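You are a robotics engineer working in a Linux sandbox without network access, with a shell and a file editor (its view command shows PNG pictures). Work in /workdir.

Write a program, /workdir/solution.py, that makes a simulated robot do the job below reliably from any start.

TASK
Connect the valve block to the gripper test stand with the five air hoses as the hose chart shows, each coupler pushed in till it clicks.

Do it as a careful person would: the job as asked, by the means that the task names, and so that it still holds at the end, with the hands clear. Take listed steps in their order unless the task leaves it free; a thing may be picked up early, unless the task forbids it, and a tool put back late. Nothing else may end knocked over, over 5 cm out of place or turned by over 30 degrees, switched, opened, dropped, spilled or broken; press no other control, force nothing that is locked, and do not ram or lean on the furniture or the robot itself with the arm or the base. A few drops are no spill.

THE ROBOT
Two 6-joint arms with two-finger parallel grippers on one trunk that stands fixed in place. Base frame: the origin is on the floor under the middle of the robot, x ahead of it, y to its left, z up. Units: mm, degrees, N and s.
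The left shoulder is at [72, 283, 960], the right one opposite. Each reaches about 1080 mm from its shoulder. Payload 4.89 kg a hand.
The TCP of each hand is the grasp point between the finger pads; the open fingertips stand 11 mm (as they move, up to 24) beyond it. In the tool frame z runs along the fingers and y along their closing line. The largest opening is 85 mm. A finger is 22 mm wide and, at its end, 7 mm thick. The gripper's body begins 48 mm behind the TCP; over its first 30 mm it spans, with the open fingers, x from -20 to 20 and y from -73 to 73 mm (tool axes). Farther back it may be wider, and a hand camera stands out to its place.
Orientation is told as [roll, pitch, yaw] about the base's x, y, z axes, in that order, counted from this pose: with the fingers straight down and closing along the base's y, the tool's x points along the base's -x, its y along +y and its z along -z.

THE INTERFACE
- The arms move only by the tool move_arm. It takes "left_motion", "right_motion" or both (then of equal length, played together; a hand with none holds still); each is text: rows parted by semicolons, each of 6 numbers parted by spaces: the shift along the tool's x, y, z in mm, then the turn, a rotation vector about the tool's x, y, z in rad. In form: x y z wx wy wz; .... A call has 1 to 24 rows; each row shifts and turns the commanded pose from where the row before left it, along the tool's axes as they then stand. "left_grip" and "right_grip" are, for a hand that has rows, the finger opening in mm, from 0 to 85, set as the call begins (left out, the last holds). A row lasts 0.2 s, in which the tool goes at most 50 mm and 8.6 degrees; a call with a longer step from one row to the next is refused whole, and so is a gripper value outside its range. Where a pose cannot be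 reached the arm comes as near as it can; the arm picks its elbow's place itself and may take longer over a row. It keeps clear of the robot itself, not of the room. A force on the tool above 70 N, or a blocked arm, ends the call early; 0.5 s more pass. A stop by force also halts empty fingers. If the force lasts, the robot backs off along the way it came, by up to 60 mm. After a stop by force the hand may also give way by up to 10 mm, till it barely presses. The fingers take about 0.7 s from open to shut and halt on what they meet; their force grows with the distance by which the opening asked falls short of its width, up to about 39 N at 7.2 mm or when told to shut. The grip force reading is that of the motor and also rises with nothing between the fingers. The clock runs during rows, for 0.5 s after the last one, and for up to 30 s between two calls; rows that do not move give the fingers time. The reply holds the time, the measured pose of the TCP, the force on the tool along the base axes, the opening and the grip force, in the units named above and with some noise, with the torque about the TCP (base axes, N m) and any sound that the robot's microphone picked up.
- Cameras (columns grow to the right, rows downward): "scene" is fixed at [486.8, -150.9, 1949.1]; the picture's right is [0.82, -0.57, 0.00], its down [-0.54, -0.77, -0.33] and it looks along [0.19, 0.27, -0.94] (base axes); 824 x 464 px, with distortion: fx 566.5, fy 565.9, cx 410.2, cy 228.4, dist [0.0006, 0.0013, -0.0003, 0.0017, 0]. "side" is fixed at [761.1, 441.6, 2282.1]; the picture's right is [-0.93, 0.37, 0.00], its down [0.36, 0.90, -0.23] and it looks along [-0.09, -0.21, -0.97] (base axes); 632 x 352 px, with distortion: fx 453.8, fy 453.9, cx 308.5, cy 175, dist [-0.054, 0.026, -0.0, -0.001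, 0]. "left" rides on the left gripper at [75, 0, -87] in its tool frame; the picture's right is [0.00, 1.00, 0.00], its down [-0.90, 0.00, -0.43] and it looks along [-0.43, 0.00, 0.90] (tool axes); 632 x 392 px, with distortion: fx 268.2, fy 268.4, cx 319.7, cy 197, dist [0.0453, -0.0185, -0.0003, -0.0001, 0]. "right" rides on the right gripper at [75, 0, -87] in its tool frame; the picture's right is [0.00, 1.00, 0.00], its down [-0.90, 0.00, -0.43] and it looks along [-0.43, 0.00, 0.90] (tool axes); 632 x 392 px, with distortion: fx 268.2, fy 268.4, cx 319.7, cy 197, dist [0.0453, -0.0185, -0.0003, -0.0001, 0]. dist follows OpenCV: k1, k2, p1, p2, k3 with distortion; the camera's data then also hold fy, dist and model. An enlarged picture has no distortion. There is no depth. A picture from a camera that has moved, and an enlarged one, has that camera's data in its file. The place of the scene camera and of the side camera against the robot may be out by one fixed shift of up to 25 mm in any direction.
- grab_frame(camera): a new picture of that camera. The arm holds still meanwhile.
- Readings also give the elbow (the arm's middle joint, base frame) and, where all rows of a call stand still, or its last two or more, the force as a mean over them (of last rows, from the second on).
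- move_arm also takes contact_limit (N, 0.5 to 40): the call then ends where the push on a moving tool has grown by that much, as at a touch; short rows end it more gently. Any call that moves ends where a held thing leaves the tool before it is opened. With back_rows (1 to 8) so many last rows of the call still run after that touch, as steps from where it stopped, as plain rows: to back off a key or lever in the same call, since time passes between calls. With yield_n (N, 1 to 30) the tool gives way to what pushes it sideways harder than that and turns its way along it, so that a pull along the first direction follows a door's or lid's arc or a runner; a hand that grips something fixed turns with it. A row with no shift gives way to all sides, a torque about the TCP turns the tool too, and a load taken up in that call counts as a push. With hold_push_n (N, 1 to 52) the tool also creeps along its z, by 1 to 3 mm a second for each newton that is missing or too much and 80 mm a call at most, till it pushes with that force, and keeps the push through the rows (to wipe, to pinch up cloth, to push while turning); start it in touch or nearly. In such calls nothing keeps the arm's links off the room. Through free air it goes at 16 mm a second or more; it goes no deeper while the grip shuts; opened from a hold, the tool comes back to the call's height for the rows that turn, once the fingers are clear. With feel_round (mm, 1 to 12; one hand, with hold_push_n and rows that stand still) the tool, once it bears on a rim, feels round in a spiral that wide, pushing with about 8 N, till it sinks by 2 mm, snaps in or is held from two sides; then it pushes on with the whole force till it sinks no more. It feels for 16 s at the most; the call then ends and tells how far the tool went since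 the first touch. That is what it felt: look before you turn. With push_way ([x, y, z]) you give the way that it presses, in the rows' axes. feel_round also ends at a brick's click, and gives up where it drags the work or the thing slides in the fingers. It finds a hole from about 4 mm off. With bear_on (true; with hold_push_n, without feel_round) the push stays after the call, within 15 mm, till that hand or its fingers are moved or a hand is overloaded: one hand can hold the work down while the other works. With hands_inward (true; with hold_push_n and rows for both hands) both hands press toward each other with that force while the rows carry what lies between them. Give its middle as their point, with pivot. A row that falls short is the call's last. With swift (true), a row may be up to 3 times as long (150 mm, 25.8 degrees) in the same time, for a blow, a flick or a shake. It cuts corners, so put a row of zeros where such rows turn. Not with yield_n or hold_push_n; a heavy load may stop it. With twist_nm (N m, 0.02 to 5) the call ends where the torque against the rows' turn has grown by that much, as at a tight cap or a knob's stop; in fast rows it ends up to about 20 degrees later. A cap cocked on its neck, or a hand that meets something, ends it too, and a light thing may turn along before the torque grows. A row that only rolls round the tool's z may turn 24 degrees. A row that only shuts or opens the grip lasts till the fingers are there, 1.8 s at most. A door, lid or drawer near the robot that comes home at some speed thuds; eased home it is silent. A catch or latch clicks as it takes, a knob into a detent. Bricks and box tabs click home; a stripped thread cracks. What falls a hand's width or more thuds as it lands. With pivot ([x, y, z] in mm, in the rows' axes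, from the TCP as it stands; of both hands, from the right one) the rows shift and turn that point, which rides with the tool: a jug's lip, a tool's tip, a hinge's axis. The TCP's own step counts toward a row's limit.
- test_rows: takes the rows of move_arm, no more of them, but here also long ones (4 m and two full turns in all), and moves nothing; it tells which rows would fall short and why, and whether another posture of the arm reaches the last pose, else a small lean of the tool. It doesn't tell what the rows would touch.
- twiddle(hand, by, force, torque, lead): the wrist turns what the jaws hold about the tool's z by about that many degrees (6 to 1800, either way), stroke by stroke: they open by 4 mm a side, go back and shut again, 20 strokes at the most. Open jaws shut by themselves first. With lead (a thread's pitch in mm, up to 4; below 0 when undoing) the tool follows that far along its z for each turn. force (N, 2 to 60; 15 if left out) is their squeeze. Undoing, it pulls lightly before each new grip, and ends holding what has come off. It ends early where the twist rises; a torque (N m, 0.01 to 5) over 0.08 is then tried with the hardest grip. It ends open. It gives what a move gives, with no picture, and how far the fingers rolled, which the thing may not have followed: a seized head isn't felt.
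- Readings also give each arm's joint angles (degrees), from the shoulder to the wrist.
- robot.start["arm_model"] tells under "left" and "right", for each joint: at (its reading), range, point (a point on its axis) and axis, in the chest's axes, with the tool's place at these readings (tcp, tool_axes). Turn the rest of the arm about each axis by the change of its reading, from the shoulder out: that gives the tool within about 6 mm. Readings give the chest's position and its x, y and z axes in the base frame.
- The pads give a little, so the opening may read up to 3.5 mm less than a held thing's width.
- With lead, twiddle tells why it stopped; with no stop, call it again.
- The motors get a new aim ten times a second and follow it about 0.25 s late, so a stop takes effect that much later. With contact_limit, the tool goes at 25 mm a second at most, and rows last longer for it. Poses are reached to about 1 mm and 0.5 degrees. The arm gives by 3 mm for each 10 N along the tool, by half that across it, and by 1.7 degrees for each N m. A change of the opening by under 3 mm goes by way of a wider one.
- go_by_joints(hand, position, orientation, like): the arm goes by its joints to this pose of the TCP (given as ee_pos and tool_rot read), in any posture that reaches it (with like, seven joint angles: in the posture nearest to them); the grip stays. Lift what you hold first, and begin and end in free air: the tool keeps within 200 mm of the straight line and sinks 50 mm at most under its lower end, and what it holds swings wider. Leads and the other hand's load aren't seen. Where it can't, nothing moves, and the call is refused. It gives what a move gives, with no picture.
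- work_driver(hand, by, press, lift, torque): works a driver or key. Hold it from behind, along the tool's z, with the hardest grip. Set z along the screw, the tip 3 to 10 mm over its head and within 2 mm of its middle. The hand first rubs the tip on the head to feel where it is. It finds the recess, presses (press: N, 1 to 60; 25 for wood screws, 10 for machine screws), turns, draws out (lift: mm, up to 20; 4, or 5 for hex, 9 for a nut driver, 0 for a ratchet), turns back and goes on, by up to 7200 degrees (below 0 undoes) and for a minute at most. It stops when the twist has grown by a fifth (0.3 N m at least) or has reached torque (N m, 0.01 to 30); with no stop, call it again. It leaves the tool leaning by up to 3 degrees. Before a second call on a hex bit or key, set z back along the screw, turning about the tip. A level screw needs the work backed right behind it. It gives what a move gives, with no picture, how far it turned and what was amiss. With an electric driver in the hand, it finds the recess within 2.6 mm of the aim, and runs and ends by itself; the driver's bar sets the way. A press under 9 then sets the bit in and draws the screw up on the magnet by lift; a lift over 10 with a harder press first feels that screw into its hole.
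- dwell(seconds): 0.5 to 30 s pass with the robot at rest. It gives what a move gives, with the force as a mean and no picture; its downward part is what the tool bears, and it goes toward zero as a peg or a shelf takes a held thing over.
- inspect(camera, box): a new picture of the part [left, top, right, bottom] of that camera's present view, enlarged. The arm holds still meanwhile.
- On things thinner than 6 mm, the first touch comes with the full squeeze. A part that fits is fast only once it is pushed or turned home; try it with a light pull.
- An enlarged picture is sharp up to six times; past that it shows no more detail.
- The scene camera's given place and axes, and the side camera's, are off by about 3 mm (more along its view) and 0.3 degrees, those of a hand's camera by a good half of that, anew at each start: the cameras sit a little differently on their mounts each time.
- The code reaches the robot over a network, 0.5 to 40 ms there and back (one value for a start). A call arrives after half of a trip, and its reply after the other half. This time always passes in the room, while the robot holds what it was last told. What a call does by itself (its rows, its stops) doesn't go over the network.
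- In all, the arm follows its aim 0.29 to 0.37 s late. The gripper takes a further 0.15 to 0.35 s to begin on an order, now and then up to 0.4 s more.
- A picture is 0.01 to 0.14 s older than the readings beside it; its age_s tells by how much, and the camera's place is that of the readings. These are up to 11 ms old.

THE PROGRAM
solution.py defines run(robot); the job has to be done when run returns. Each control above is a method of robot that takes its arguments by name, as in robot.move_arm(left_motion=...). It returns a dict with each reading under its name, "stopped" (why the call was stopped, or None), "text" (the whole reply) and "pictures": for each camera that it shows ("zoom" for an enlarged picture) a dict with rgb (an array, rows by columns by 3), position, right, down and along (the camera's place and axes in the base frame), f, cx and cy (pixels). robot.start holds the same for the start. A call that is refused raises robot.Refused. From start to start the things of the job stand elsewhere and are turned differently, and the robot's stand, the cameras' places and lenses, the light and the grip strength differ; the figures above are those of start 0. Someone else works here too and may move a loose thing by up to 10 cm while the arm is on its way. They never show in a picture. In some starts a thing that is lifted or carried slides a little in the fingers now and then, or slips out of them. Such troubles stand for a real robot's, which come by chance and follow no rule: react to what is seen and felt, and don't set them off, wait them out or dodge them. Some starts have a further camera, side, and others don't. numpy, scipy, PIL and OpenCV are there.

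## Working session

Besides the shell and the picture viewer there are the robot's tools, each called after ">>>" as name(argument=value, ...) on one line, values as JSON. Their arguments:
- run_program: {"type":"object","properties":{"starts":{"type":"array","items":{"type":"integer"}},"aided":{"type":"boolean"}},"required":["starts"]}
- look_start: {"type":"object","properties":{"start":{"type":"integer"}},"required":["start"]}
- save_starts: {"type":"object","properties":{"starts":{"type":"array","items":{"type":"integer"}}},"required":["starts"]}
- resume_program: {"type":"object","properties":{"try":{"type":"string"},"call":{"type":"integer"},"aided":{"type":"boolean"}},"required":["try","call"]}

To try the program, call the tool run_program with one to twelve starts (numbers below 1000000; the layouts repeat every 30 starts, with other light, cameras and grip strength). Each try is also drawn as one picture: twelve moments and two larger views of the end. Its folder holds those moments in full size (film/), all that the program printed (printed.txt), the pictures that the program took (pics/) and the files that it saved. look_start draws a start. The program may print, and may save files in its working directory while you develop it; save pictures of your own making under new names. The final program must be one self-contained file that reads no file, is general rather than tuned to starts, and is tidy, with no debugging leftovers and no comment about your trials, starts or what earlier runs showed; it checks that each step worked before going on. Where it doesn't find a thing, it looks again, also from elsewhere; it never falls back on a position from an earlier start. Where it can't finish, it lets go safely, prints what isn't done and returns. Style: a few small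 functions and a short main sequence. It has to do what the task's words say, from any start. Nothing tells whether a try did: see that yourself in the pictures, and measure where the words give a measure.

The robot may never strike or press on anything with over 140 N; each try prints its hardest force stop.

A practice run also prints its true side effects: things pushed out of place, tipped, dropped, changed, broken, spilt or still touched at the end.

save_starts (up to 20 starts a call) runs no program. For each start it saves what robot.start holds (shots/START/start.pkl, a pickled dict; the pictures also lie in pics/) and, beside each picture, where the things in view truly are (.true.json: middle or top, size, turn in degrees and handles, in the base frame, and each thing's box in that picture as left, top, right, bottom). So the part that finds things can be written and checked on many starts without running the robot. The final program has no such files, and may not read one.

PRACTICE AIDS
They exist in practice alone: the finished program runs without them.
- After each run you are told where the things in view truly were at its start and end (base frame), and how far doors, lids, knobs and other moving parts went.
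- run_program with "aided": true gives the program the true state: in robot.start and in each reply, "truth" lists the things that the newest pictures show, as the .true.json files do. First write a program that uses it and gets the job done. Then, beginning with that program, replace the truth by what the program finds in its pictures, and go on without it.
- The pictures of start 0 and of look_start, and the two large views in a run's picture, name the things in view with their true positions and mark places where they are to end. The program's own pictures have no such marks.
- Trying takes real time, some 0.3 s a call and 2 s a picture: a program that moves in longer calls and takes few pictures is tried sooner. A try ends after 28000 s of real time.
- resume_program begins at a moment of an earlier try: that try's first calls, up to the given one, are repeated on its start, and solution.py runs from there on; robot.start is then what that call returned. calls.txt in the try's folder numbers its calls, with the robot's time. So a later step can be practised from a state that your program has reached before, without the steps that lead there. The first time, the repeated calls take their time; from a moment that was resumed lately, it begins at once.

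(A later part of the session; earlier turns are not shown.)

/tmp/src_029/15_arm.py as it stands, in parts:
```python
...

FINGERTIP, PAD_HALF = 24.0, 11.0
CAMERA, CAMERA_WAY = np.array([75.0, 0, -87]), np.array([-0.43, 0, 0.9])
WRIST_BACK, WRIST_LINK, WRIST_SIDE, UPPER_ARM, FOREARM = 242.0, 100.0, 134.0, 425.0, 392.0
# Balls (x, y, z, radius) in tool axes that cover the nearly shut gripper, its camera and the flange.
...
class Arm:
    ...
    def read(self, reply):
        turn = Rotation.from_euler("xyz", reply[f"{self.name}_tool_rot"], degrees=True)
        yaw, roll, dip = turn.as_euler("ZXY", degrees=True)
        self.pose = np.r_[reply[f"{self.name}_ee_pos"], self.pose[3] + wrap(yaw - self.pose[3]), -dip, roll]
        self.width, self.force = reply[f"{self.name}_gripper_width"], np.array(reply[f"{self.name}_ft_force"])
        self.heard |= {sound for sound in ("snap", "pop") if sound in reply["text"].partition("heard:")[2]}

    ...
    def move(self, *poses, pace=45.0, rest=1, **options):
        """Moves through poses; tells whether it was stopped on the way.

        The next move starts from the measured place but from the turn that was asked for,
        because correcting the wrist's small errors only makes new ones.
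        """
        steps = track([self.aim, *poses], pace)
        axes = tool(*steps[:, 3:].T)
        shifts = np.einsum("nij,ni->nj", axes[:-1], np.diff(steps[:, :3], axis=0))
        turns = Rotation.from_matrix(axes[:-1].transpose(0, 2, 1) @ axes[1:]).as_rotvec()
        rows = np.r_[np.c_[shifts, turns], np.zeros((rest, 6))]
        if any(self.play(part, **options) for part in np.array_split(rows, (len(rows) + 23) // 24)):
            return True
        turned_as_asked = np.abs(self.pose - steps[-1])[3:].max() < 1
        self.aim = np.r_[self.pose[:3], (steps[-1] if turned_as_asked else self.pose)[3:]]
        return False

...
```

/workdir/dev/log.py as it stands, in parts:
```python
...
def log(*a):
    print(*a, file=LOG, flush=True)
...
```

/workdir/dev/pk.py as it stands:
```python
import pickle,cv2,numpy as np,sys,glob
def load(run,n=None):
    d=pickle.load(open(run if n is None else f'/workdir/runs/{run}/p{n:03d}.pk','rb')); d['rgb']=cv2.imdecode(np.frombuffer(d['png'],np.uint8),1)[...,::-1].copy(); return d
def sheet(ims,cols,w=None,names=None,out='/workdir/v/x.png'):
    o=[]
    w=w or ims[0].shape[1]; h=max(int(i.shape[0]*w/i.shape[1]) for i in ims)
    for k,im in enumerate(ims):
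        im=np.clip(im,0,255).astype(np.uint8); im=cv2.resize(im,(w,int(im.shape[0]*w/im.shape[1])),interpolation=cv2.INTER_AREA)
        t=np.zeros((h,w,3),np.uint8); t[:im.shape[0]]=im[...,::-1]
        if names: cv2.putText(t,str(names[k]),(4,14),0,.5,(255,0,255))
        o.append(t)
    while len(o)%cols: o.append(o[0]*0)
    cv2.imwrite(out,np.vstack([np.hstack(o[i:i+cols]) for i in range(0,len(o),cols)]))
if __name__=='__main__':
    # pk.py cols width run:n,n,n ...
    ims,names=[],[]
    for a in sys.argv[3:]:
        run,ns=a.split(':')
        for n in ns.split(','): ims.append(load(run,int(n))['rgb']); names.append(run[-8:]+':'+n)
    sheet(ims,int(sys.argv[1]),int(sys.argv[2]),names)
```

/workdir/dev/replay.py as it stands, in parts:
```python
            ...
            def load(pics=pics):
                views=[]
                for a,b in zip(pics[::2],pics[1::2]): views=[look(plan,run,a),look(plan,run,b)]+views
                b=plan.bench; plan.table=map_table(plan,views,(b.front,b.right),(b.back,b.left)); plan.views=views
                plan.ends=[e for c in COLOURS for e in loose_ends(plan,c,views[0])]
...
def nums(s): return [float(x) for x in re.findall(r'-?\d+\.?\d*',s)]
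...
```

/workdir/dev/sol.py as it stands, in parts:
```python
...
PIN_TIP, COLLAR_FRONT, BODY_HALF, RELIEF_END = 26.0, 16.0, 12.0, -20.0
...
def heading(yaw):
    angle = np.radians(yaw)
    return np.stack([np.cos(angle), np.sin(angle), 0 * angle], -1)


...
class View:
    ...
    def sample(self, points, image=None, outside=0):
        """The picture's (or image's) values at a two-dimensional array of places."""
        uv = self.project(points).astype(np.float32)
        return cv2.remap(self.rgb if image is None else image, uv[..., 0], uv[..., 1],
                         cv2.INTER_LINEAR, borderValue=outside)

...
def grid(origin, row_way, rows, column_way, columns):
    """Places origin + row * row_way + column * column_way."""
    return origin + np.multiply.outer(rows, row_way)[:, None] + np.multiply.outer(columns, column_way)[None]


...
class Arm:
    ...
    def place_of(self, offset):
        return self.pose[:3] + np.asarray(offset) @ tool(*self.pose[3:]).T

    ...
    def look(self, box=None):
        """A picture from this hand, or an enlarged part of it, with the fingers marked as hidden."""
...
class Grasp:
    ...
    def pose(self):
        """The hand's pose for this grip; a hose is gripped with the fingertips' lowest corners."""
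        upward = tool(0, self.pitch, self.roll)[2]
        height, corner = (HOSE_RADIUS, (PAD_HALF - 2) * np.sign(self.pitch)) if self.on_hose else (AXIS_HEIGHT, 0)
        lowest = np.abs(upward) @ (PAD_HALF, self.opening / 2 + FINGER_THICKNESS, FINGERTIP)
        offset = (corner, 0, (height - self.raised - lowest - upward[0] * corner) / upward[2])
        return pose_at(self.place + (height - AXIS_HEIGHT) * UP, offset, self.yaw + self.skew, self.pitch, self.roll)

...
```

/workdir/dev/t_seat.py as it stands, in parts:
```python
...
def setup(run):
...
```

View /workdir/runs/029_start219/film.png

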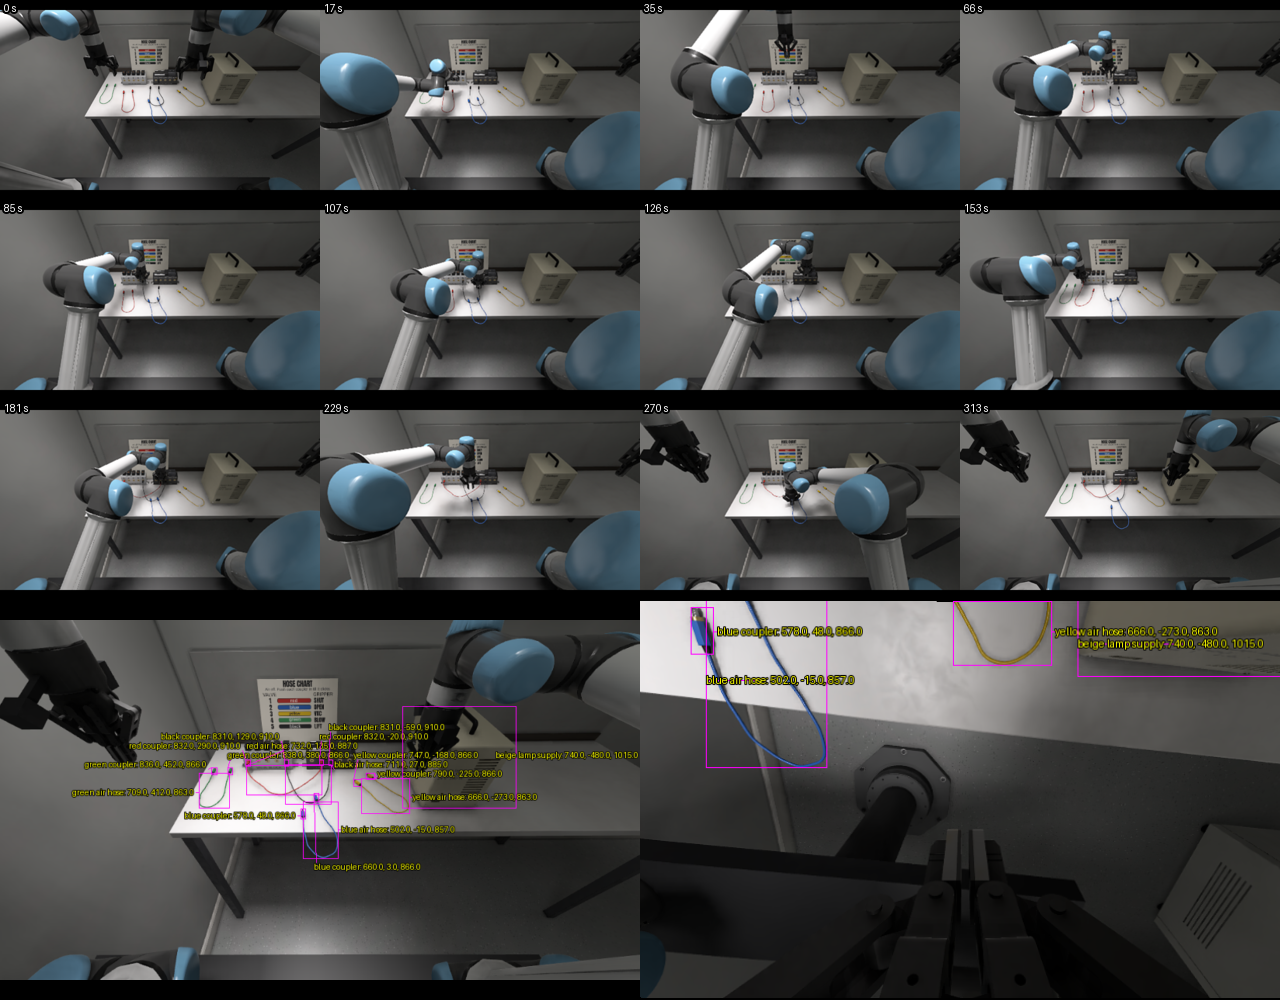

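```bash
cd /workdir; python - <<'E'
p='src/15_arm.py'; s=open(p).read()
s=s.replace("np.array_split(rows, (len(rows) + 23) // 24)","np.array_split(rows, (len(rows) - 1) // MOST_ROWS + 1)")
s=s.replace('''FINGERTIP, PAD_HALF = 24.0, 11.0
''','''FINGERTIP, PAD_HALF = 24.0, 11.0
MOST_ROWS = 20  # keeps a call under half a turn, so that the wrist's whole turns can be counted from its readings
''')
open(p,'w').write(s)
E
python - <<'E'
import re
L=open('/workdir/runs/029_start291/log.txt').read().split('\n')
on=False
for l in L:
    if l.startswith('MOVE'): on="('blue', 0)" in l and 'to None' in l
    if on or l.startswith(('MOVE','TROUBLE')) and 'blue' in l[:25]: print(re.sub(r' head pan.*?\]','',l)[:190])
E
```

```text
MOVE 4 ('blue', 0) left [710.  -65.3 866.5] -39 behind 2.0 0 0 0 raised 3.6 to (array([599.2, 218.1, 866.5]), 101, 64.0) blue yellow green 
MOVE 5 ('blue', 0) left [618.  162.1 866.5] 93 behind 2.0 0 0 0 raised 3.6 to (array([568.4, 128.1, 866.5]), 79, 64.0) blue yellow green 
MOVE 6 ('blue', 1) left [ 669.2 -112.8  866.5] -49 behind 2.0 6 0 0 raised 0 to None blue yellow green 
MOVE 7 ('blue', 0) left [595.8 140.4 866.5] 120 behind 2.0 6 0 0 raised 0 to None blue yellow green 
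  [156] t=319 l rows=19 {'left_grip': 20.0} [595.6, 138.9, 1006.3] [0.0, -6.0, 120.0] f [-0.06, 0.04, -0.34] w 19.5 0.1
  [157] picture 44 left None
   closer [594.2 141.7 866.5] 117 was [595.8 140.4 866.5] 120 room 16.0 was 16.0 gap 76.9
  [158] t=322 l rows=7  [595.2, 139.7, 903.1] [0.1, -6.0, 117.1] f [0.7, 0.2, 0.1] w 19.5 0.0
  [159] t=323 l rows=2  [595.2, 139.9, 899.9] [0.1, -6.0, 117.1] f [0.9, -0.1, 0.3] w 19.5 0.0
  [160] t=326 l rows=12 {'contact_limit': 3} [595.4, 139.7, 885.0] [0.1, -6.0, 117.1] f [0.2, -0.4, -0.8] w 19.5 0.1 stopped in row 12 (left hand): the force on the tool changed by as much a
   down [ 0.3 -0.2 -0.5  0.1  0.   0.1]
  [161] t=327 l rows=1 {'left_grip': 0} [595.4, 139.7, 885.2] [0.0, -6.0, 117.1] f [-0.08, 0.15, 0.22] w 12.7 36.9
  [162] t=332 l rows=23  [710.2, 250.5, 948.9] [-0.1, -6.4, 0.1] f [0.13, -0.52, -0.28] w 12.7 36.4
  [163] picture 45 left [255, 195, 385, 300]
  [164] t=334 l rows=4  [756.6, 249.5, 929.1] [-0.1, -6.4, 0.1] f [0.0, -1.0, -0.6] w 12.7 37.3
  [165] t=335 l rows=2  [761.4, 250.0, 928.8] [-0.1, -6.3, 0.1] f [-0.2, -0.1, -0.7] w 12.7 37.3
   before [-4.  -0.1 -0.1]
  [166] t=338 l rows=19 {'contact_limit': 14} [771.0, 250.2, 929.1] [0.0, -5.9, 0.2] f [-0.5, -0.8, -0.1] w 12.7 36.9 stopped in row 14 (left hand): the force on the tool changed by as much 
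   pushed [ 5.5  0.2 -0. ] set()
  [167] t=341 l rows=15 {'contact_limit': 24} [769.6, 250.3, 927.2] [-0.1, -9.4, 0.0] f [-6.8, 0.0, 0.9] w 12.5 37.0 stopped in row 12 (left hand): the force on the tool changed by as much a
   pushed on [ 5.2  0.1 -0.1] set()
  [168] t=344 l rows=16 {'contact_limit': 24} [767.6, 250.2, 924.3] [-0.1, -15.4, 0.1] f [-5.5, -0.2, 2.3] w 12.5 37.0 stopped in row 11 (left hand): the force on the tool changed by as much
   pushed on [4.8 0.1 0.4] set()
  [169] t=347 l rows=17 {'contact_limit': 24} [765.4, 250.1, 919.9] [0.0, -22.5, 0.2] f [-5.7, 0.2, 1.6] w 12.5 36.6 stopped in row 12 (left hand): the force on the tool changed by as much a
   pushed on [4.  0.1 0.2] set()
  [170] t=349 l rows=8  [712.2, 250.4, 948.5] [0.0, -6.8, 0.0] f [-0.5, 0.0, 0.0] w 12.5 36.9
  [171] picture 46 left [255, 195, 385, 300]
  [172] t=353 l rows=17 {'contact_limit': 6} [656.5, 187.8, 947.6] [-0.7, -6.4, 58.0] f [0.3, 0.7, -1.0] w 12.5 36.7
  [173] t=357 l rows=17 {'contact_limit': 6} [601.8, 124.8, 947.6] [-0.3, -5.8, 116.6] f [-0.2, 0.3, -0.9] w 12.5 36.8
  [174] t=361 l rows=17 {'contact_limit': 6} [594.4, 140.4, 890.7] [-0.3, -5.8, 116.5] f [-0.5, 0.0, 0.3] w 12.5 36.7
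  [175] t=362 l rows=3 {'contact_limit': 4} [594.4, 140.2, 887.2] [-0.3, -5.8, 116.5] f [-0.5, -1.4, -0.2] w 12.5 36.8
TROUBLE the coupler did not get into its port
  [176] t=364 l rows=1 {'left_grip': np.float64(34.0)} [594.5, 140.2, 887.3] [-0.3, -5.8, 116.5] f [0.06, 0.04, 0.06] w 34.1 0.1
  [177] t=367 l rows=13 {'contact_limit': 4} [593.2, 141.8, 948.5] [-0.3, -5.8, 116.5] f [0.3, -0.6, -0.4] w 34.1 0.2
  [178] t=370 l rows=13 {'contact_limit': 4} [593.3, 140.7, 1004.7] [-0.3, -5.8, 116.5] f [-0.7, 0.6, 0.3] w 34.1 0.0
  [179] t=375 l rows=19 {'left_grip': 4} [637.7, 61.3, 1236.6] [0.0, 4.4, -0.5] f [-0.54, 0.08, 0.62] w 3.9 0.1
  [180] picture 47 left [0, 0, 330, 290]
  [181] picture 48 left [302, 0, 632, 290]
ENDS yellow0:684,-230,2 yellow1:687,-300,5 green0:690,434,33 green1:727,373,33 blue0:597,159,133
MOVE 8 ('blue', 0) left [598.2 157.7 866.5] 133 behind 2.0 6 0 0 raised 0 to None blue yellow green 
  [182] t=383 l rows=21 {'left_grip': 20.0} [602.9, 155.5, 1005.2] [-0.3, -5.6, 132.6] f [0.09, 0.06, -0.13] w 20.0 0.0
  [183] picture 49 left None
   closer [594.8 158.6 866.5] 129 was [598.2 157.7 866.5] 133 room 13.0 was 13.0 gap 56.7
  [184] t=386 l rows=7  [596.8, 157.4, 903.2] [-0.3, -5.6, 128.8] f [-0.2, 0.2, 0.0] w 20.0 0.0
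  [185] t=387 l rows=2  [595.6, 157.1, 901.1] [-0.3, -5.6, 128.8] f [0.4, 0.3, -0.3] w 20.0 0.0
  [186] t=390 l rows=12 {'contact_limit': 3} [596.0, 156.1, 885.0] [-0.2, -5.6, 128.8] f [0.0, 0.5, 0.0] w 20.0 0.1 stopped in row 12 (left hand): the force on the tool changed by as much as
   down [-0.  -0.9 -0.5 -0.2 -0.4 -0.2]
  [187] t=391 l rows=1 {'left_grip': 0} [596.0, 156.0, 885.2] [-0.2, -5.6, 128.8] f [-0.16, -0.24, 0.5] w 13.1 36.7
  [188] t=395 l rows=13  [650.0, 187.5, 948.2] [-0.1, -6.0, 75.8] f [0.2, 0.6, 0.9] w 13.1 36.9
  [189] t=398 l rows=12  [709.9, 250.0, 949.0] [-0.1, -6.1, 0.1] f [-0.06, -0.41, -0.1] w 13.1 36.8
  [190] picture 50 left [255, 195, 385, 300]
  [191] t=399 l rows=4  [755.9, 250.4, 928.3] [-0.1, -6.1, 0.1] f [-0.5, 0.0, -0.9] w 13.1 36.8
  [192] t=400 l rows=2  [761.0, 250.1, 928.6] [-0.1, -6.1, 0.1] f [-0.4, -0.4, -0.1] w 13.1 36.4
   before [-3.9 -0.  -0.2]
  [193] t=404 l rows=19 {'contact_limit': 14} [773.0, 249.8, 930.9] [0.0, -6.0, 0.1] f [-1.3, 0.6, 2.7] w 13.1 37.2 stopped in row 16 (left hand): the force on the tool changed by as much as
   pushed [ 8.1 -0.3  2. ] set()
  [194] t=407 l rows=13 {'contact_limit': 24} [772.0, 249.9, 929.7] [0.0, -9.3, 0.1] f [-4.9, -0.3, 3.2] w 13.1 36.5 stopped in row 11 (left hand): the force on the tool changed by as much a
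   pushed on [ 8.1 -0.2  2.6] set()
  [195] t=410 l rows=14 {'contact_limit': 24} [770.0, 249.9, 927.2] [0.1, -15.6, 0.2] f [-4.6, 0.9, 4.7] w 13.1 36.8 stopped in row 12 (left hand): the force on the tool changed by as much a
   pushed on [ 7.8 -0.1  3.7] set()
  [196] t=412 l rows=14 {'contact_limit': 24} [767.9, 249.9, 924.4] [0.1, -22.5, 0.1] f [-3.9, -0.1, 3.5] w 13.1 37.1 stopped in row 11 (left hand): the force on the tool changed by as much 
   pushed on [ 7.  -0.1  5.1] set()
  [197] t=415 l rows=8  [711.1, 250.6, 947.4] [0.1, -5.8, -0.3] f [0.4, 0.3, -0.2] w 13.1 37.2
  [198] picture 51 left [255, 195, 385, 300]
  [199] t=420 l rows=24 {'contact_limit': 6} [627.8, 164.2, 950.1] [0.1, -6.0, 103.1] f [0.7, 1.1, -0.1] w 13.1 36.5
  [200] t=425 l rows=23 {'contact_limit': 6} [596.0, 156.9, 893.6] [-0.1, -6.1, 128.7] f [-0.8, 0.3, 0.4] w 13.1 36.2
  [201] t=427 l rows=4 {'contact_limit': 4} [596.3, 157.0, 886.0] [-0.1, -6.0, 128.7] f [0.0, 0.3, -0.5] w 13.1 36.4
TROUBLE the coupler did not get into its port
  [202] t=428 l rows=1 {'left_grip': np.float64(34.0)} [596.3, 157.0, 886.0] [-0.1, -6.0, 129.2] f [-0.07, -0.06, 0.07] w 34.2 0.1
  [203] t=432 l rows=13 {'contact_limit': 4} [595.7, 157.0, 947.7] [-0.1, -6.0, 129.2] f [0.2, 0.2, -0.3] w 34.2 0.0
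  [204] t=435 l rows=13 {'contact_limit': 4} [595.4, 156.8, 1004.6] [-0.1, -6.0, 129.2] f [0.0, -1.1, -0.3] w 34.2 0.1
  [205] t=440 l rows=20 {'left_grip': 4} [641.7, 59.9, 1235.5] [0.0, 5.0, -0.1] f [-0.42, 0.1, 0.44] w 4.9 0.1
  [206] picture 52 left [0, 0, 330, 290]
  [207] picture 53 left [302, 0, 632, 290]
ENDS yellow0:684,-229,3 yellow1:687,-300,5 green0:689,434,33 green1:727,373,33 blue0:594,158,127
MOVE 9 ('blue', 0) left [595.4 156.2 866.5] 127 behind 2.0 0 0 0 raised 3.6 to (array([509.1, 203.1, 866.5]), 98, 64.0) blue yellow green 
MOVE 10 ('blue', 0) left [542.3 154.2 866.5] 114 behind 2.0 6 0 0 raised 0 to None blue yellow green 
  [226] t=490 l rows=18 {'left_grip': 20.0} [541.7, 153.5, 1007.3] [0.0, -6.2, 113.7] f [0.07, -0.21, -0.12] w 20.5 0.0
  [227] picture 57 left None
   closer [541.5 154.4 866.5] 115 was [542.3 154.2 866.5] 114 room 13.0 was 13.0 gap 80.1
  [228] t=493 l rows=7  [543.1, 154.5, 903.0] [0.0, -6.2, 114.7] f [-0.3, 0.3, 0.8] w 20.5 0.0
  [229] t=494 l rows=2  [542.2, 152.2, 901.0] [0.0, -6.2, 114.7] f [0.1, 0.5, -0.4] w 20.5 0.1
  [230] t=497 l rows=12 {'contact_limit': 3} [542.5, 151.4, 885.1] [0.0, -6.2, 114.7] f [-0.9, 0.8, 1.4] w 20.5 0.6 stopped in row 12 (left hand): the force on the tool changed by as much as
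   down [ 0.1 -1.2 -0.4 -0.3  0.2  0. ]
  [231] t=499 l rows=1 {'left_grip': 0} [542.5, 151.4, 885.3] [0.0, -6.2, 114.7] f [-0.03, -0.12, 0.44] w 13.3 36.8
  [232] t=504 l rows=23  [710.0, 250.8, 949.4] [0.1, -6.1, -0.2] f [0.32, -0.24, -0.4] w 13.3 36.5
  [233] picture 58 left [255, 195, 385, 300]
  [234] t=506 l rows=4  [755.7, 250.2, 928.4] [0.1, -6.2, -0.2] f [0.2, 0.1, -0.2] w 13.3 37.2
  [235] t=507 l rows=2  [760.7, 250.0, 929.4] [0.1, -6.1, -0.2] f [0.7, -0.2, -0.1] w 13.3 36.4
   before [-4.  -0.2  0.2]
  [236] t=509 l rows=19 {'contact_limit': 14} [769.1, 249.9, 932.1] [0.1, -6.3, -0.1] f [0.9, 1.9, 3.0] w 13.3 36.8 stopped in row 10 (left hand): the force on the tool changed by as much as
   pushed [ 4.4 -0.2  3. ] set()
  [237] t=512 l rows=16 {'contact_limit': 24} [770.8, 249.8, 929.9] [0.2, -9.8, 0.0] f [-2.4, 0.9, 2.0] w 13.3 36.7 stopped in row 14 (left hand): the force on the tool changed by as much as
   pushed on [ 7.2 -0.2  2.7] set()
  [238] t=516 l rows=15 {'contact_limit': 24} [772.3, 249.7, 926.8] [0.3, -15.5, 0.1] f [-24.36, 2.67, 8.66] w 13.3 37.4 heard: snap
   pushed on [10.2 -0.2  2.9] {'snap'}
  [239] t=518 l rows=1 {'left_grip': np.float64(20.0)} [772.2, 249.7, 926.7] [0.3, -15.7, 0.1] f [-0.26, 0.02, 0.11] w 20.1 0.1
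  [240] t=520 l rows=3 {'contact_limit': 4} [772.1, 249.9, 923.7] [0.3, -16.2, -0.4] f [0.7, 0.0, 0.2] w 20.1 0.0
  [241] t=524 l rows=18 {'contact_limit': 4} [771.1, 250.0, 1005.3] [0.3, -16.2, -0.4] f [-0.1, -0.1, -1.1] w 20.1 0.0
  [242] t=526 l rows=10 {'left_grip': 4} [639.8, 61.1, 1235.8] [0.0, 4.8, -0.2] f [-1.01, -0.24, 0.67] w 4.7 0.0
  [243] picture 59 left [0, 0, 330, 290]
  [244] picture 60 left [302, 0, 632, 290]
ENDS yellow0:684,-229,3 yellow1:687,-300,4 green0:690,434,33 green1:727,373,33
```

```bash
cd /workdir; python dev/pk.py 4 470 029_start291:44,45,46,49,50,51,57,58; cp v/x.png v/y.png; python dev/replay.py 4 480 029_start291:1,2,4,5,6,7,8,11
```

```text
['91:1', '91:2', '91:4', '91:5', '91:6', '91:7', '91:8', '91:11']
```

View /workdir/v/y.png

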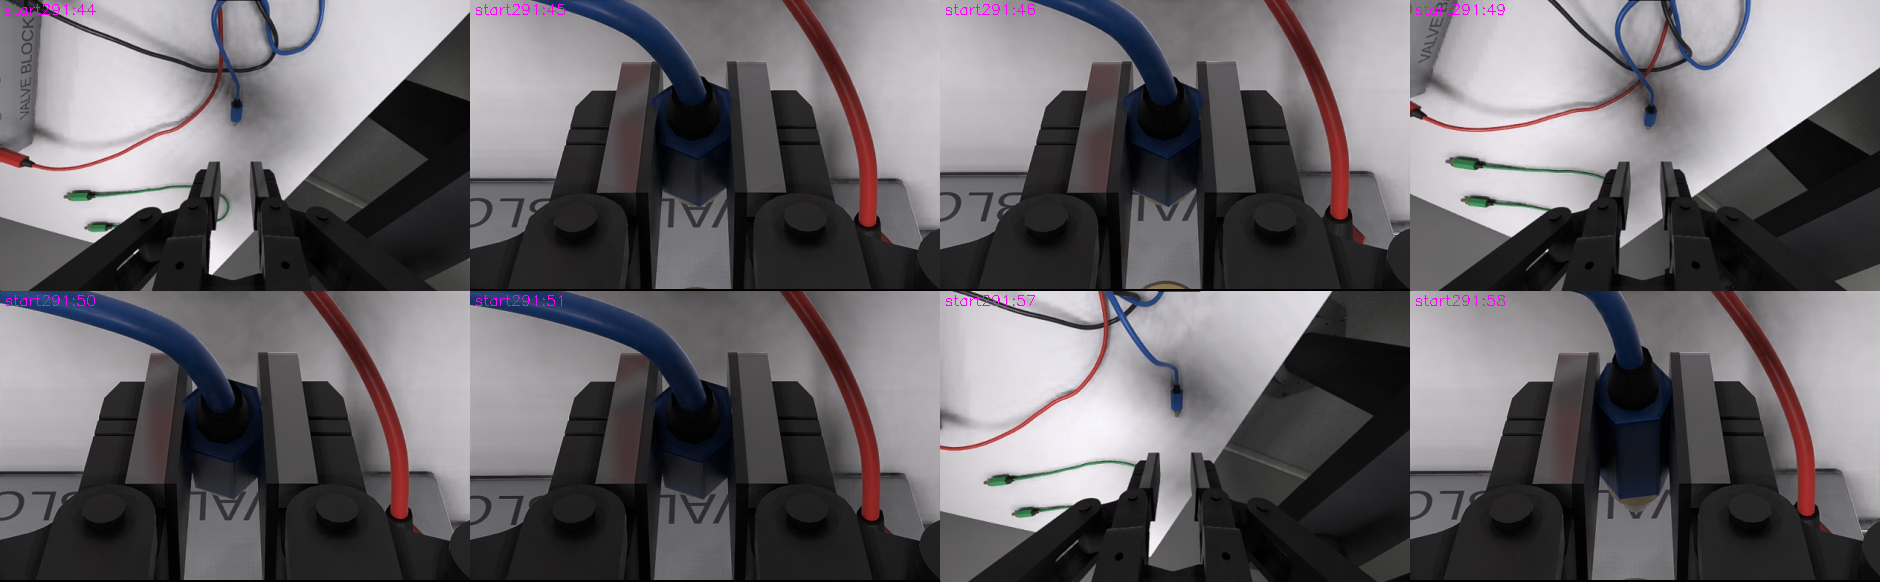

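View /workdir/v/x.png

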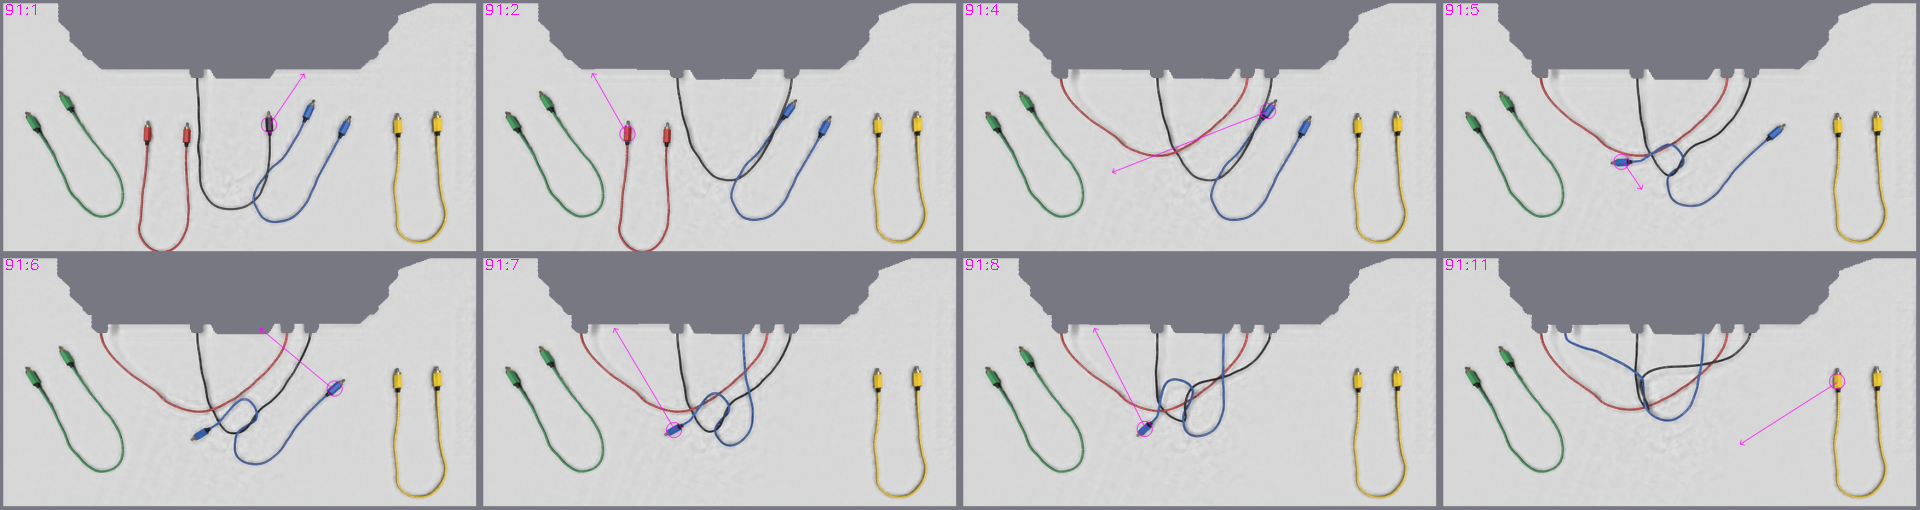

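```bash
cd /workdir; cat dev/t_seat.py | head -40; cat > dev/st_tilt0.py <<'E'
# collects the in-hand pictures with the outcome of the push
import sys,re,glob,os,pickle; sys.path.insert(0,'dev')
from replay import *
D=[]
for r in sorted(glob.glob('runs/02[0-49]_*')+glob.glob('runs/03*')):
    run=os.path.basename(r); L=open(r+'/log.txt').read().split('\n'); cur=None
    if not any(l.startswith('SETUP') for l in L): continue
    plan=setup(run)
    for l in L:
        if l.startswith('MOVE'): cur=dict(run=run,key=eval(re.search(r"\(.*?\)",l)[0]),line=l,on=[],felt=False,snap=False,bench=plan.bench.height) if 'to None' in l else None
        elif cur is None: continue
        elif l.startswith('   closer'): cur['closer']=l
        elif "_grip': 0}" in l: a=re.findall(r'\[(.*?)\]',l); cur['grip']=np.array(nums(a[1])); cur['rot']=nums(a[2])
        elif 'picture' in l and '[255, 195' in l and 'pic' not in cur:
            n=int(re.search(r'picture (\d+)',l)[1]); cur['pic']=n; d=pickle.load(open(f'{r}/p{n:03d}.pk','rb')); cur['mount']=[a.mount for a in plan.arms if a.name==d['side']][0]; D.append(cur)
        elif l.startswith('   pushed on'): cur['on'].append(nums(l)); cur['snap']='snap' in l
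        elif l.startswith('   pushed'): cur['pushed']=nums(l); cur['snap']='snap' in l
        elif l.startswith('   felt'): cur['felt']=True; cur['snap']='snap' in l
pickle.dump(D,open('/tmp/tilt.pk','wb')); print(len(D),collections.Counter((len(d['on']),d['felt'],d['snap']) for d in D))
E
python dev/st_tilt0.py
```

```text
import sys,re; sys.path.insert(0,'dev')
from t_map import *
import sol
sol.log=lambda *a:print(*a)
def setup(run):
    L=open(f'runs/{run}/log.txt').read(); line=L[L.index('SETUP'):].split('\n')[0]
    bl=[Block(np.array(eval('['+m[0]+']')),float(m[1])) for m in re.findall(r'middle=array\(\[(.*?)\]\), yaw=(?:np.float64\()?(.*?)\)',line)]
    mounts=[np.array(m.split(),float) for m in re.findall(r'\[([-\d. ]+)\]',line)[-2:]]
    h,front,left,right=map(float,line.split()[-4:]); foot=(bl[0].middle+bl[1].middle)/2-50*UP; depth=foot[0]-front; l=left-foot[1]; r=foot[1]-right
    boxes = [Box(foot, 0, (-depth, -r - LAMP_BOX[0], 0), (150, -r, LAMP_BOX[1])),Box(foot, 0, (-depth, -r - LAMP_BOX[0], 0), (150, -r - LAMP_HANDLE[0], LAMP_HANDLE[1])),
             Box(foot, 0, (-1000, l + WALL_GAP, 0), (1000, 2000, 2000)),Box(foot, 0, (135, -2000, 0), (1000, 2000, 2000)),Box(foot, 0, (-70, -2000, HEADROOM), (1000, -115, 2000))]
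    bench=Bench(h,front,foot[0]+120,right,left,boxes)
    arms=[Arm(Fake(None),n) for n in ('left','right')]; ports={}
    for a,m in zip(arms,mounts): a.mount=m
    for i,(c,j) in enumerate(zip(("red","blue","yellow","green","black"),(1,0,3,4,2))): ports[c,0],ports[c,1]=i,j
    p=Planner(arms,bl,bench,ports); m=re.search('PLUGGED (.*)',L); p.plugged=set(eval(m[1])) if m else set(); return p
def look(plan,run,n):
    d=pk.load(run,n); a=plan.arms[d['side']=='right']; a.robot=Fake(d)
    a.read({a.name+'_ee_pos':d['ee'],a.name+'_tool_rot':d['rot'],a.name+'_gripper_width':d['width'],'text':'',a.name+'_ft_force':[0,0,0]}); return a.look()
if __name__=='__main__':
  for spec in sys.argv[1:]:
    run,ns=spec.split(':'); plan=setup(run)
    for n in ns.split(','):
        b=int(n[0]=='s'); v=look(plan,run,int(n[1:])); v.hide(plan.blocks[b].boxes()[0].corners())
        print(n,[is_seated(plan,plan.seat(c,b),v) for c in COLOURS])
670 Counter({(0, False, True): 615, (1, False, True): 37, (0, True, True): 6, (1, False, False): 4, (2, False, True): 3, (3, False, False): 3, (1, True, True): 1, (3, True, True): 1})
```

```bash
cd /workdir; cat > dev/st_tilt1.py <<'E'
import sys,re,glob,os,pickle; sys.path.insert(0,'dev')
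from replay import *
D=pickle.load(open('/tmp/tilt.pk','rb')); plans={}
for d in D:
    plan=plans.setdefault(d['run'],None) or setup(d['run']); plans[d['run']]=plan
    v=look(plan,d['run'],d['pic']); p=pk.load(d['run'],d['pic']); arm=plan.arms[p['side']=='right']
    place,yaw=np.array(nums(re.search(r'\[(.*?)\]',d['closer'])[1])),float(re.search(r'\] (-?\d+) was',d['closer'])[1])
    R=Rotation.from_euler('xyz',d['rot'],degrees=True).as_matrix()*[-1,1,-1]
    tip=((place+(PIN_TIP+2)*heading(yaw)-d['grip'])@R)*(1,0,1)
    d['tip']=arm.place_of(tip); d['yaw']=arm.pose[3]; d['cam']=v.position; d['w']=arm.width; d['pose']=arm.pose
    mid=d['tip']-PIN_TIP*heading(d['yaw'])
    d['im']=v.sample(grid(mid,heading(d['yaw']),np.arange(-36,36,.25),heading(d['yaw']+90),np.arange(-10,10.1,.25)))
pickle.dump(D,open('/tmp/tilt1.pk','wb'))
sel=[d for d in D if d['on'] and (len(d['on'])>1 or d['felt'])]+[d for d in D if len(d['on'])==1][::3]+D[::17]
ims=[np.clip(d['im'],0,255).astype(np.uint8) for d in sel][:66]
for im,d in zip(ims,sel): cv2.putText(im,f"{len(d['on'])}{'f'*d['felt']} z{d.get('pushed',[0,0,9])[2]}",(1,10),0,.4,(255,0,255),1)
C=22
while len(ims)%C: ims.append(ims[0]*0)
cv2.imwrite('v/x.png',np.vstack([np.hstack(ims[i:i+C]) for i in range(0,len(ims),C)])[...,::-1])
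E
python dev/st_tilt1.py
```

```text
(no output)
```

View /workdir/v/x.png

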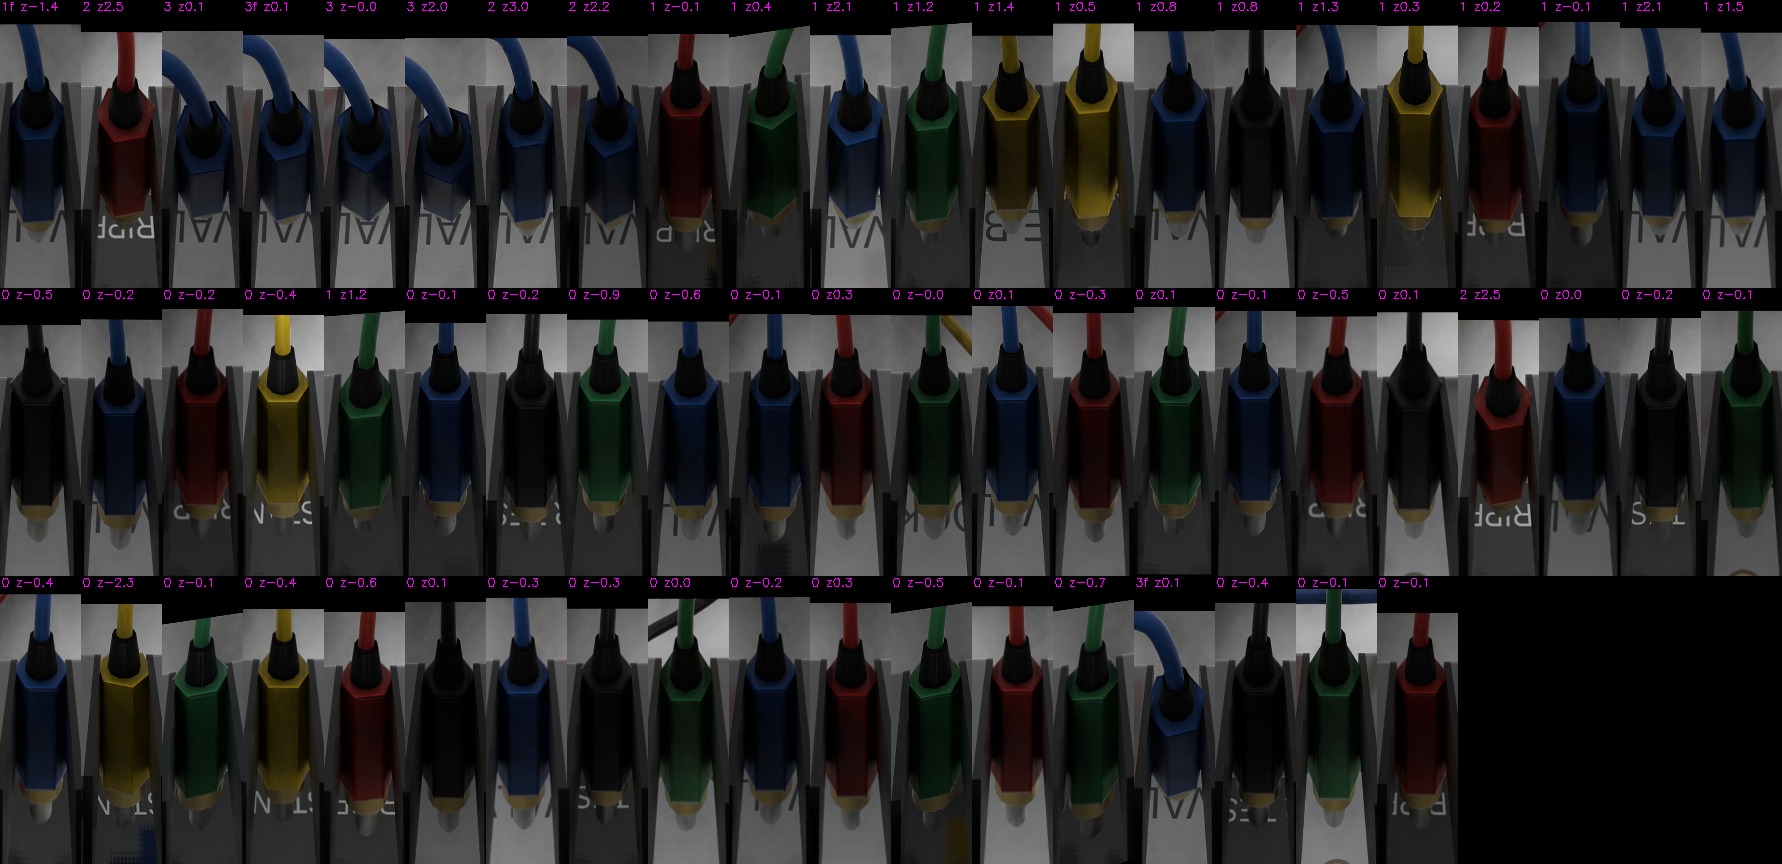

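```bash
cd /workdir; cat > dev/st_tilt2.py <<'E'
import pickle,numpy as np,collections
from scipy import ndimage
import matplotlib; matplotlib.use('Agg'); import matplotlib.pyplot as plt
D=pickle.load(open('/tmp/tilt1.pk','rb')); A=np.arange(-36,36,.25); m=(A>=-20)&(A<12)
f,ax=plt.subplots(1,3,figsize=(16,5))
for d in D:
    rgb=d['im'][m][:,32:49].mean(1); c=np.ptp(rgb,axis=1)/(rgb.max(1)+10); r=ndimage.gaussian_filter1d(c,4,order=1)*4
    d['s']=A[m][r.argmax()]; d['r']=r.max(); col=d['key'][0]; n=len(d['on'])+.5*d['felt']
    ax[0].plot(d['s'],d['r'],'.',color=col if col!='yellow' else 'gold')
    if col!='black':
        ax[1].plot(d['s'],n+np.random.rand()*.2,'.' if d['snap'] else 'x',color=col if col!='yellow' else 'gold')
        if 'pushed' in d: ax[2].plot(d['s'],(d['on'][-1] if d['on'] else d['pushed'])[0],'.' if d['snap'] else 'x',color='k' if not d['on'] else 'r')
ax[0].set_ylabel('edge strength'); ax[1].set_ylabel('levelling steps'); ax[2].set_ylabel('final depth')
plt.tight_layout(); plt.savefig('v/x.png',dpi=90)
for d in D:
    if d['key'][0]!='black' and (d['s']>-5.5 or not d['snap']): print(d['run'],d['key'],d['s'],round(d['r'],2),d.get('pushed'),d['on'],d['felt'],d['snap'])
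E
python dev/st_tilt2.py
```

```text
Traceback (most recent call last):
  File "/workdir/dev/st_tilt2.py", line 3, in <module>
    import matplotlib; matplotlib.use('Agg'); import matplotlib.pyplot as plt
    ^^^^^^^^^^^^^^^^^
ModuleNotFoundError: No module named 'matplotlib'
```

View /workdir/v/x.png

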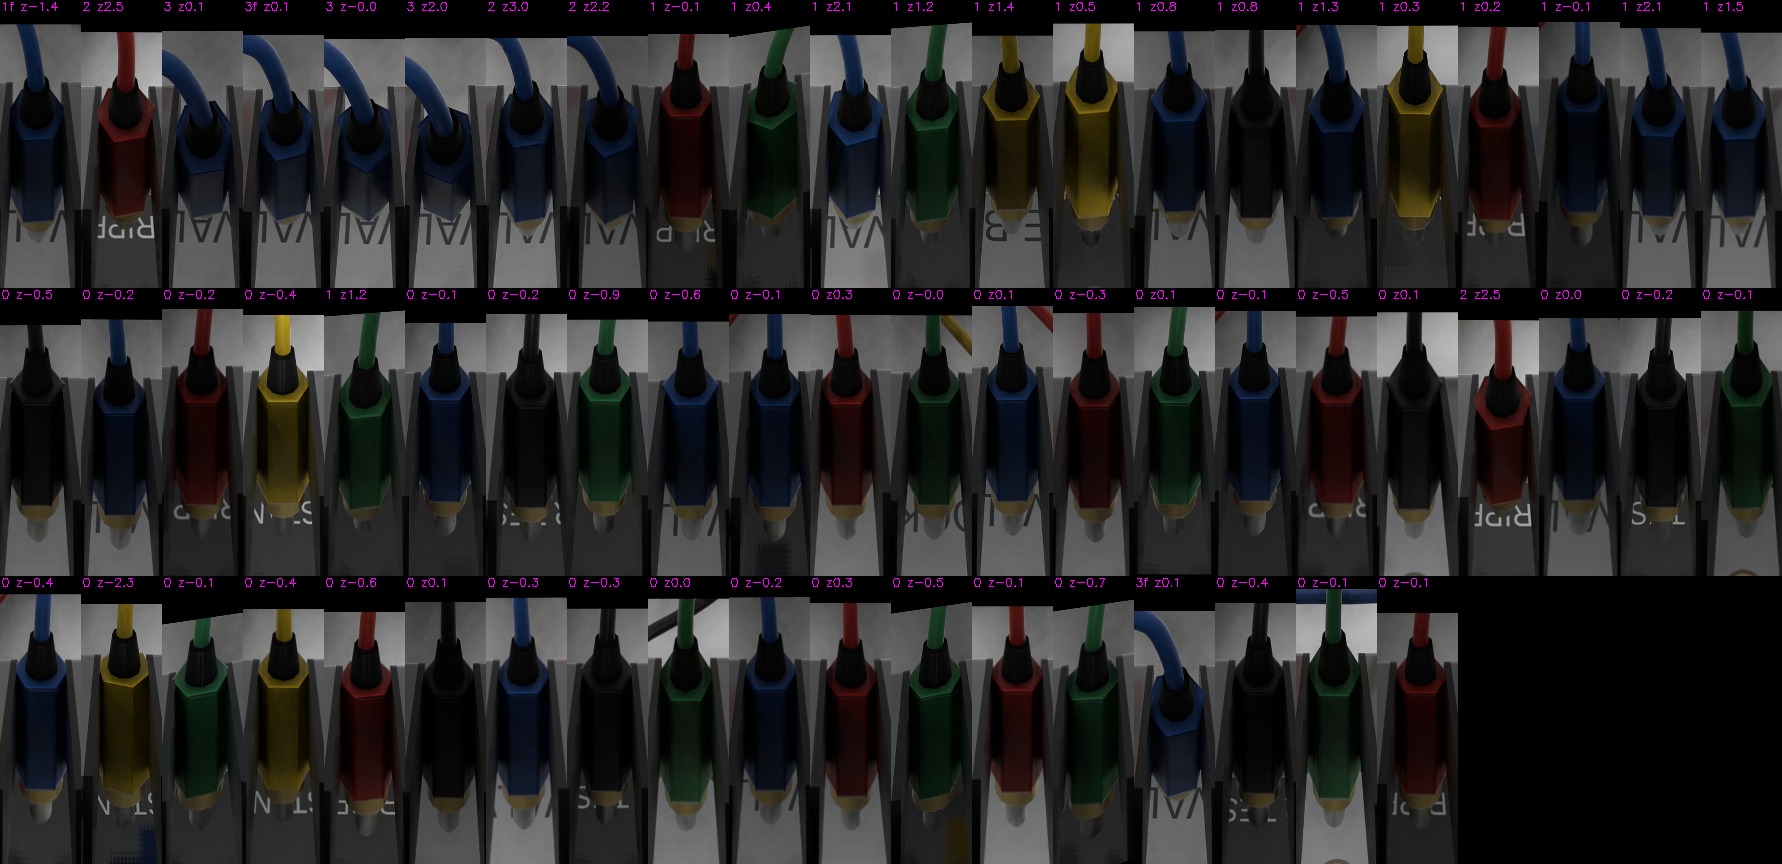

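```bash
cd /workdir; cat > dev/st_tilt2.py <<'E'
import pickle,numpy as np,collections
from scipy import ndimage
D=pickle.load(open('/tmp/tilt1.pk','rb')); A=np.arange(-36,36,.25); m=(A>=-20)&(A<12)
for d in D:
    rgb=d['im'][m][:,32:49].mean(1); c=np.ptp(rgb,axis=1)/(rgb.max(1)+10); r=ndimage.gaussian_filter1d(c,4,order=1)*4
    d['s']=A[m][r.argmax()]; d['r']=r.max()
for c in('red','blue','green','yellow','black'):
    print(c,'strength',np.percentile([d['r'] for d in D if d['key'][0]==c],[0,2,50,98,100]).round(3),'s',np.percentile([d['s'] for d in D if d['key'][0]==c],[0,2,25,50,75,98,100]))
C=[d for d in D if d['key'][0]!='black' and 'pushed' in d]
for lo in np.arange(-12,-4):
    S=[d for d in C if lo<=d['s']<lo+1]
    if S: print(lo,len(S),'levelled',sum(len(d['on'])>0 for d in S),'z',np.mean([d['pushed'][2] for d in S]).round(1),'depth',np.mean([d['pushed'][0] for d in S]).round(1))
for d in sorted(C,key=lambda d:d['s']):
    if d['s']>=-5 or not d['snap']: print(d['run'],d['key'],d['s'],round(d['r'],2),d.get('pushed'),d['on'],d['felt'],d['snap'])
E
python dev/st_tilt2.py
```

```text
red strength [0.186 0.211 0.239 0.254 0.257] s [-11.5  -10.64  -9.75  -9.25  -9.    -7.18  -4.5 ]
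blue strength [0.152 0.194 0.231 0.249 0.25 ] s [-11.75 -11.25 -10.25  -9.5   -8.75   2.55   6.75]
green strength [0.136 0.151 0.176 0.192 0.194] s [-11.75 -10.75 -10.    -9.    -8.5   -6.75  -4.5 ]
yellow strength [0.213 0.24  0.272 0.286 0.289] s [-12.25 -11.5  -10.75 -10.25  -9.5   -8.29  -7.  ]
black strength [0.005 0.006 0.012 0.022 0.036] s [-18.75   -18.565   -9.      -7.625   -1.5625  10.315   10.75  ]
-12 19 levelled 0 z -0.2 depth 11.3
-11 122 levelled 4 z -0.2 depth 11.1
-10 210 levelled 5 z -0.3 depth 10.7
-9 121 levelled 6 z -0.2 depth 10.0
-8 29 levelled 8 z -0.0 depth 9.2
-7 12 levelled 6 z 0.1 depth 7.6
-6 2 levelled 2 z 1.4 depth 6.4
-5 7 levelled 7 z 1.6 depth 5.6
020_start80 ('blue', 0) -6.25 0.23 [7.6, -0.6, 1.3] [[10.0, -0.6, 0.8]] False False
023_start156 ('blue', 0) -5.0 0.24 [6.9, 0.0, 2.5] [[12.3, 0.1, 2.0]] False True
023_start163 ('blue', 0) -5.0 0.24 [4.8, 0.6, 2.1] [[10.8, 0.6, 1.5]] False True
021_start129 ('blue', 1) -4.5 0.22 [5.3, -0.9, 2.1] [[10.9, -1.0, 1.8]] False True
022_start176 ('red', 1) -4.5 0.22 [7.4, -0.5, 2.5] [[10.3, -0.9, 2.1], [12.2, -0.7, 2.7]] False True
024_start193 ('blue', 0) -4.5 0.23 [6.8, 0.3, 1.5] [[11.1, 0.1, 1.3]] False True
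029_start232 ('green', 1) -4.5 0.19 [6.2, -0.4, 2.1] [[11.0, -0.1, 1.7]] False True
021_start140 ('blue', 0) -4.25 0.23 [1.7, 0.3, -1.4] [[13.6, 0.9, -1.9]] True True
020_start80 ('blue', 0) -4.0 0.22 [6.7, -0.5, 2.1] [[8.7, -0.3, 1.2]] False False
020_start80 ('blue', 0) -3.25 0.22 [6.8, -0.6, 2.1] [[8.0, -0.8, 1.9]] False False
029_start291 ('blue', 0) -2.75 0.23 [4.4, -0.2, 3.0] [[7.2, -0.2, 2.7], [10.2, -0.2, 2.9]] False True
029_start321 ('blue', 0) -1.25 0.23 [6.8, -0.8, 2.2] [[8.3, -0.5, 2.1], [12.1, -1.1, 2.2]] False True
029_start231 ('blue', 0) 0.0 0.22 [3.8, -0.1, 0.1] [[6.9, -0.1, 3.5], [8.2, -0.2, 4.0], [11.4, -0.3, 4.5]] True True
029_start291 ('blue', 0) 2.25 0.21 [5.5, 0.2, -0.0] [[5.2, 0.1, -0.1], [4.8, 0.1, 0.4], [4.0, 0.1, 0.2]] False False
029_start231 ('blue', 0) 3.25 0.2 [6.5, -1.0, 0.1] [[6.6, -0.6, 0.8], [5.9, -0.7, 0.6], [4.9, -0.9, 0.9]] False False
029_start291 ('blue', 0) 4.75 0.19 [8.1, -0.3, 2.0] [[8.1, -0.2, 2.6], [7.8, -0.1, 3.7], [7.0, -0.1, 5.1]] False False
020_start80 ('blue', 0) 6.75 0.15 [9.5, -0.7, 3.8] [[9.5, -0.7, 3.7]] False False
```

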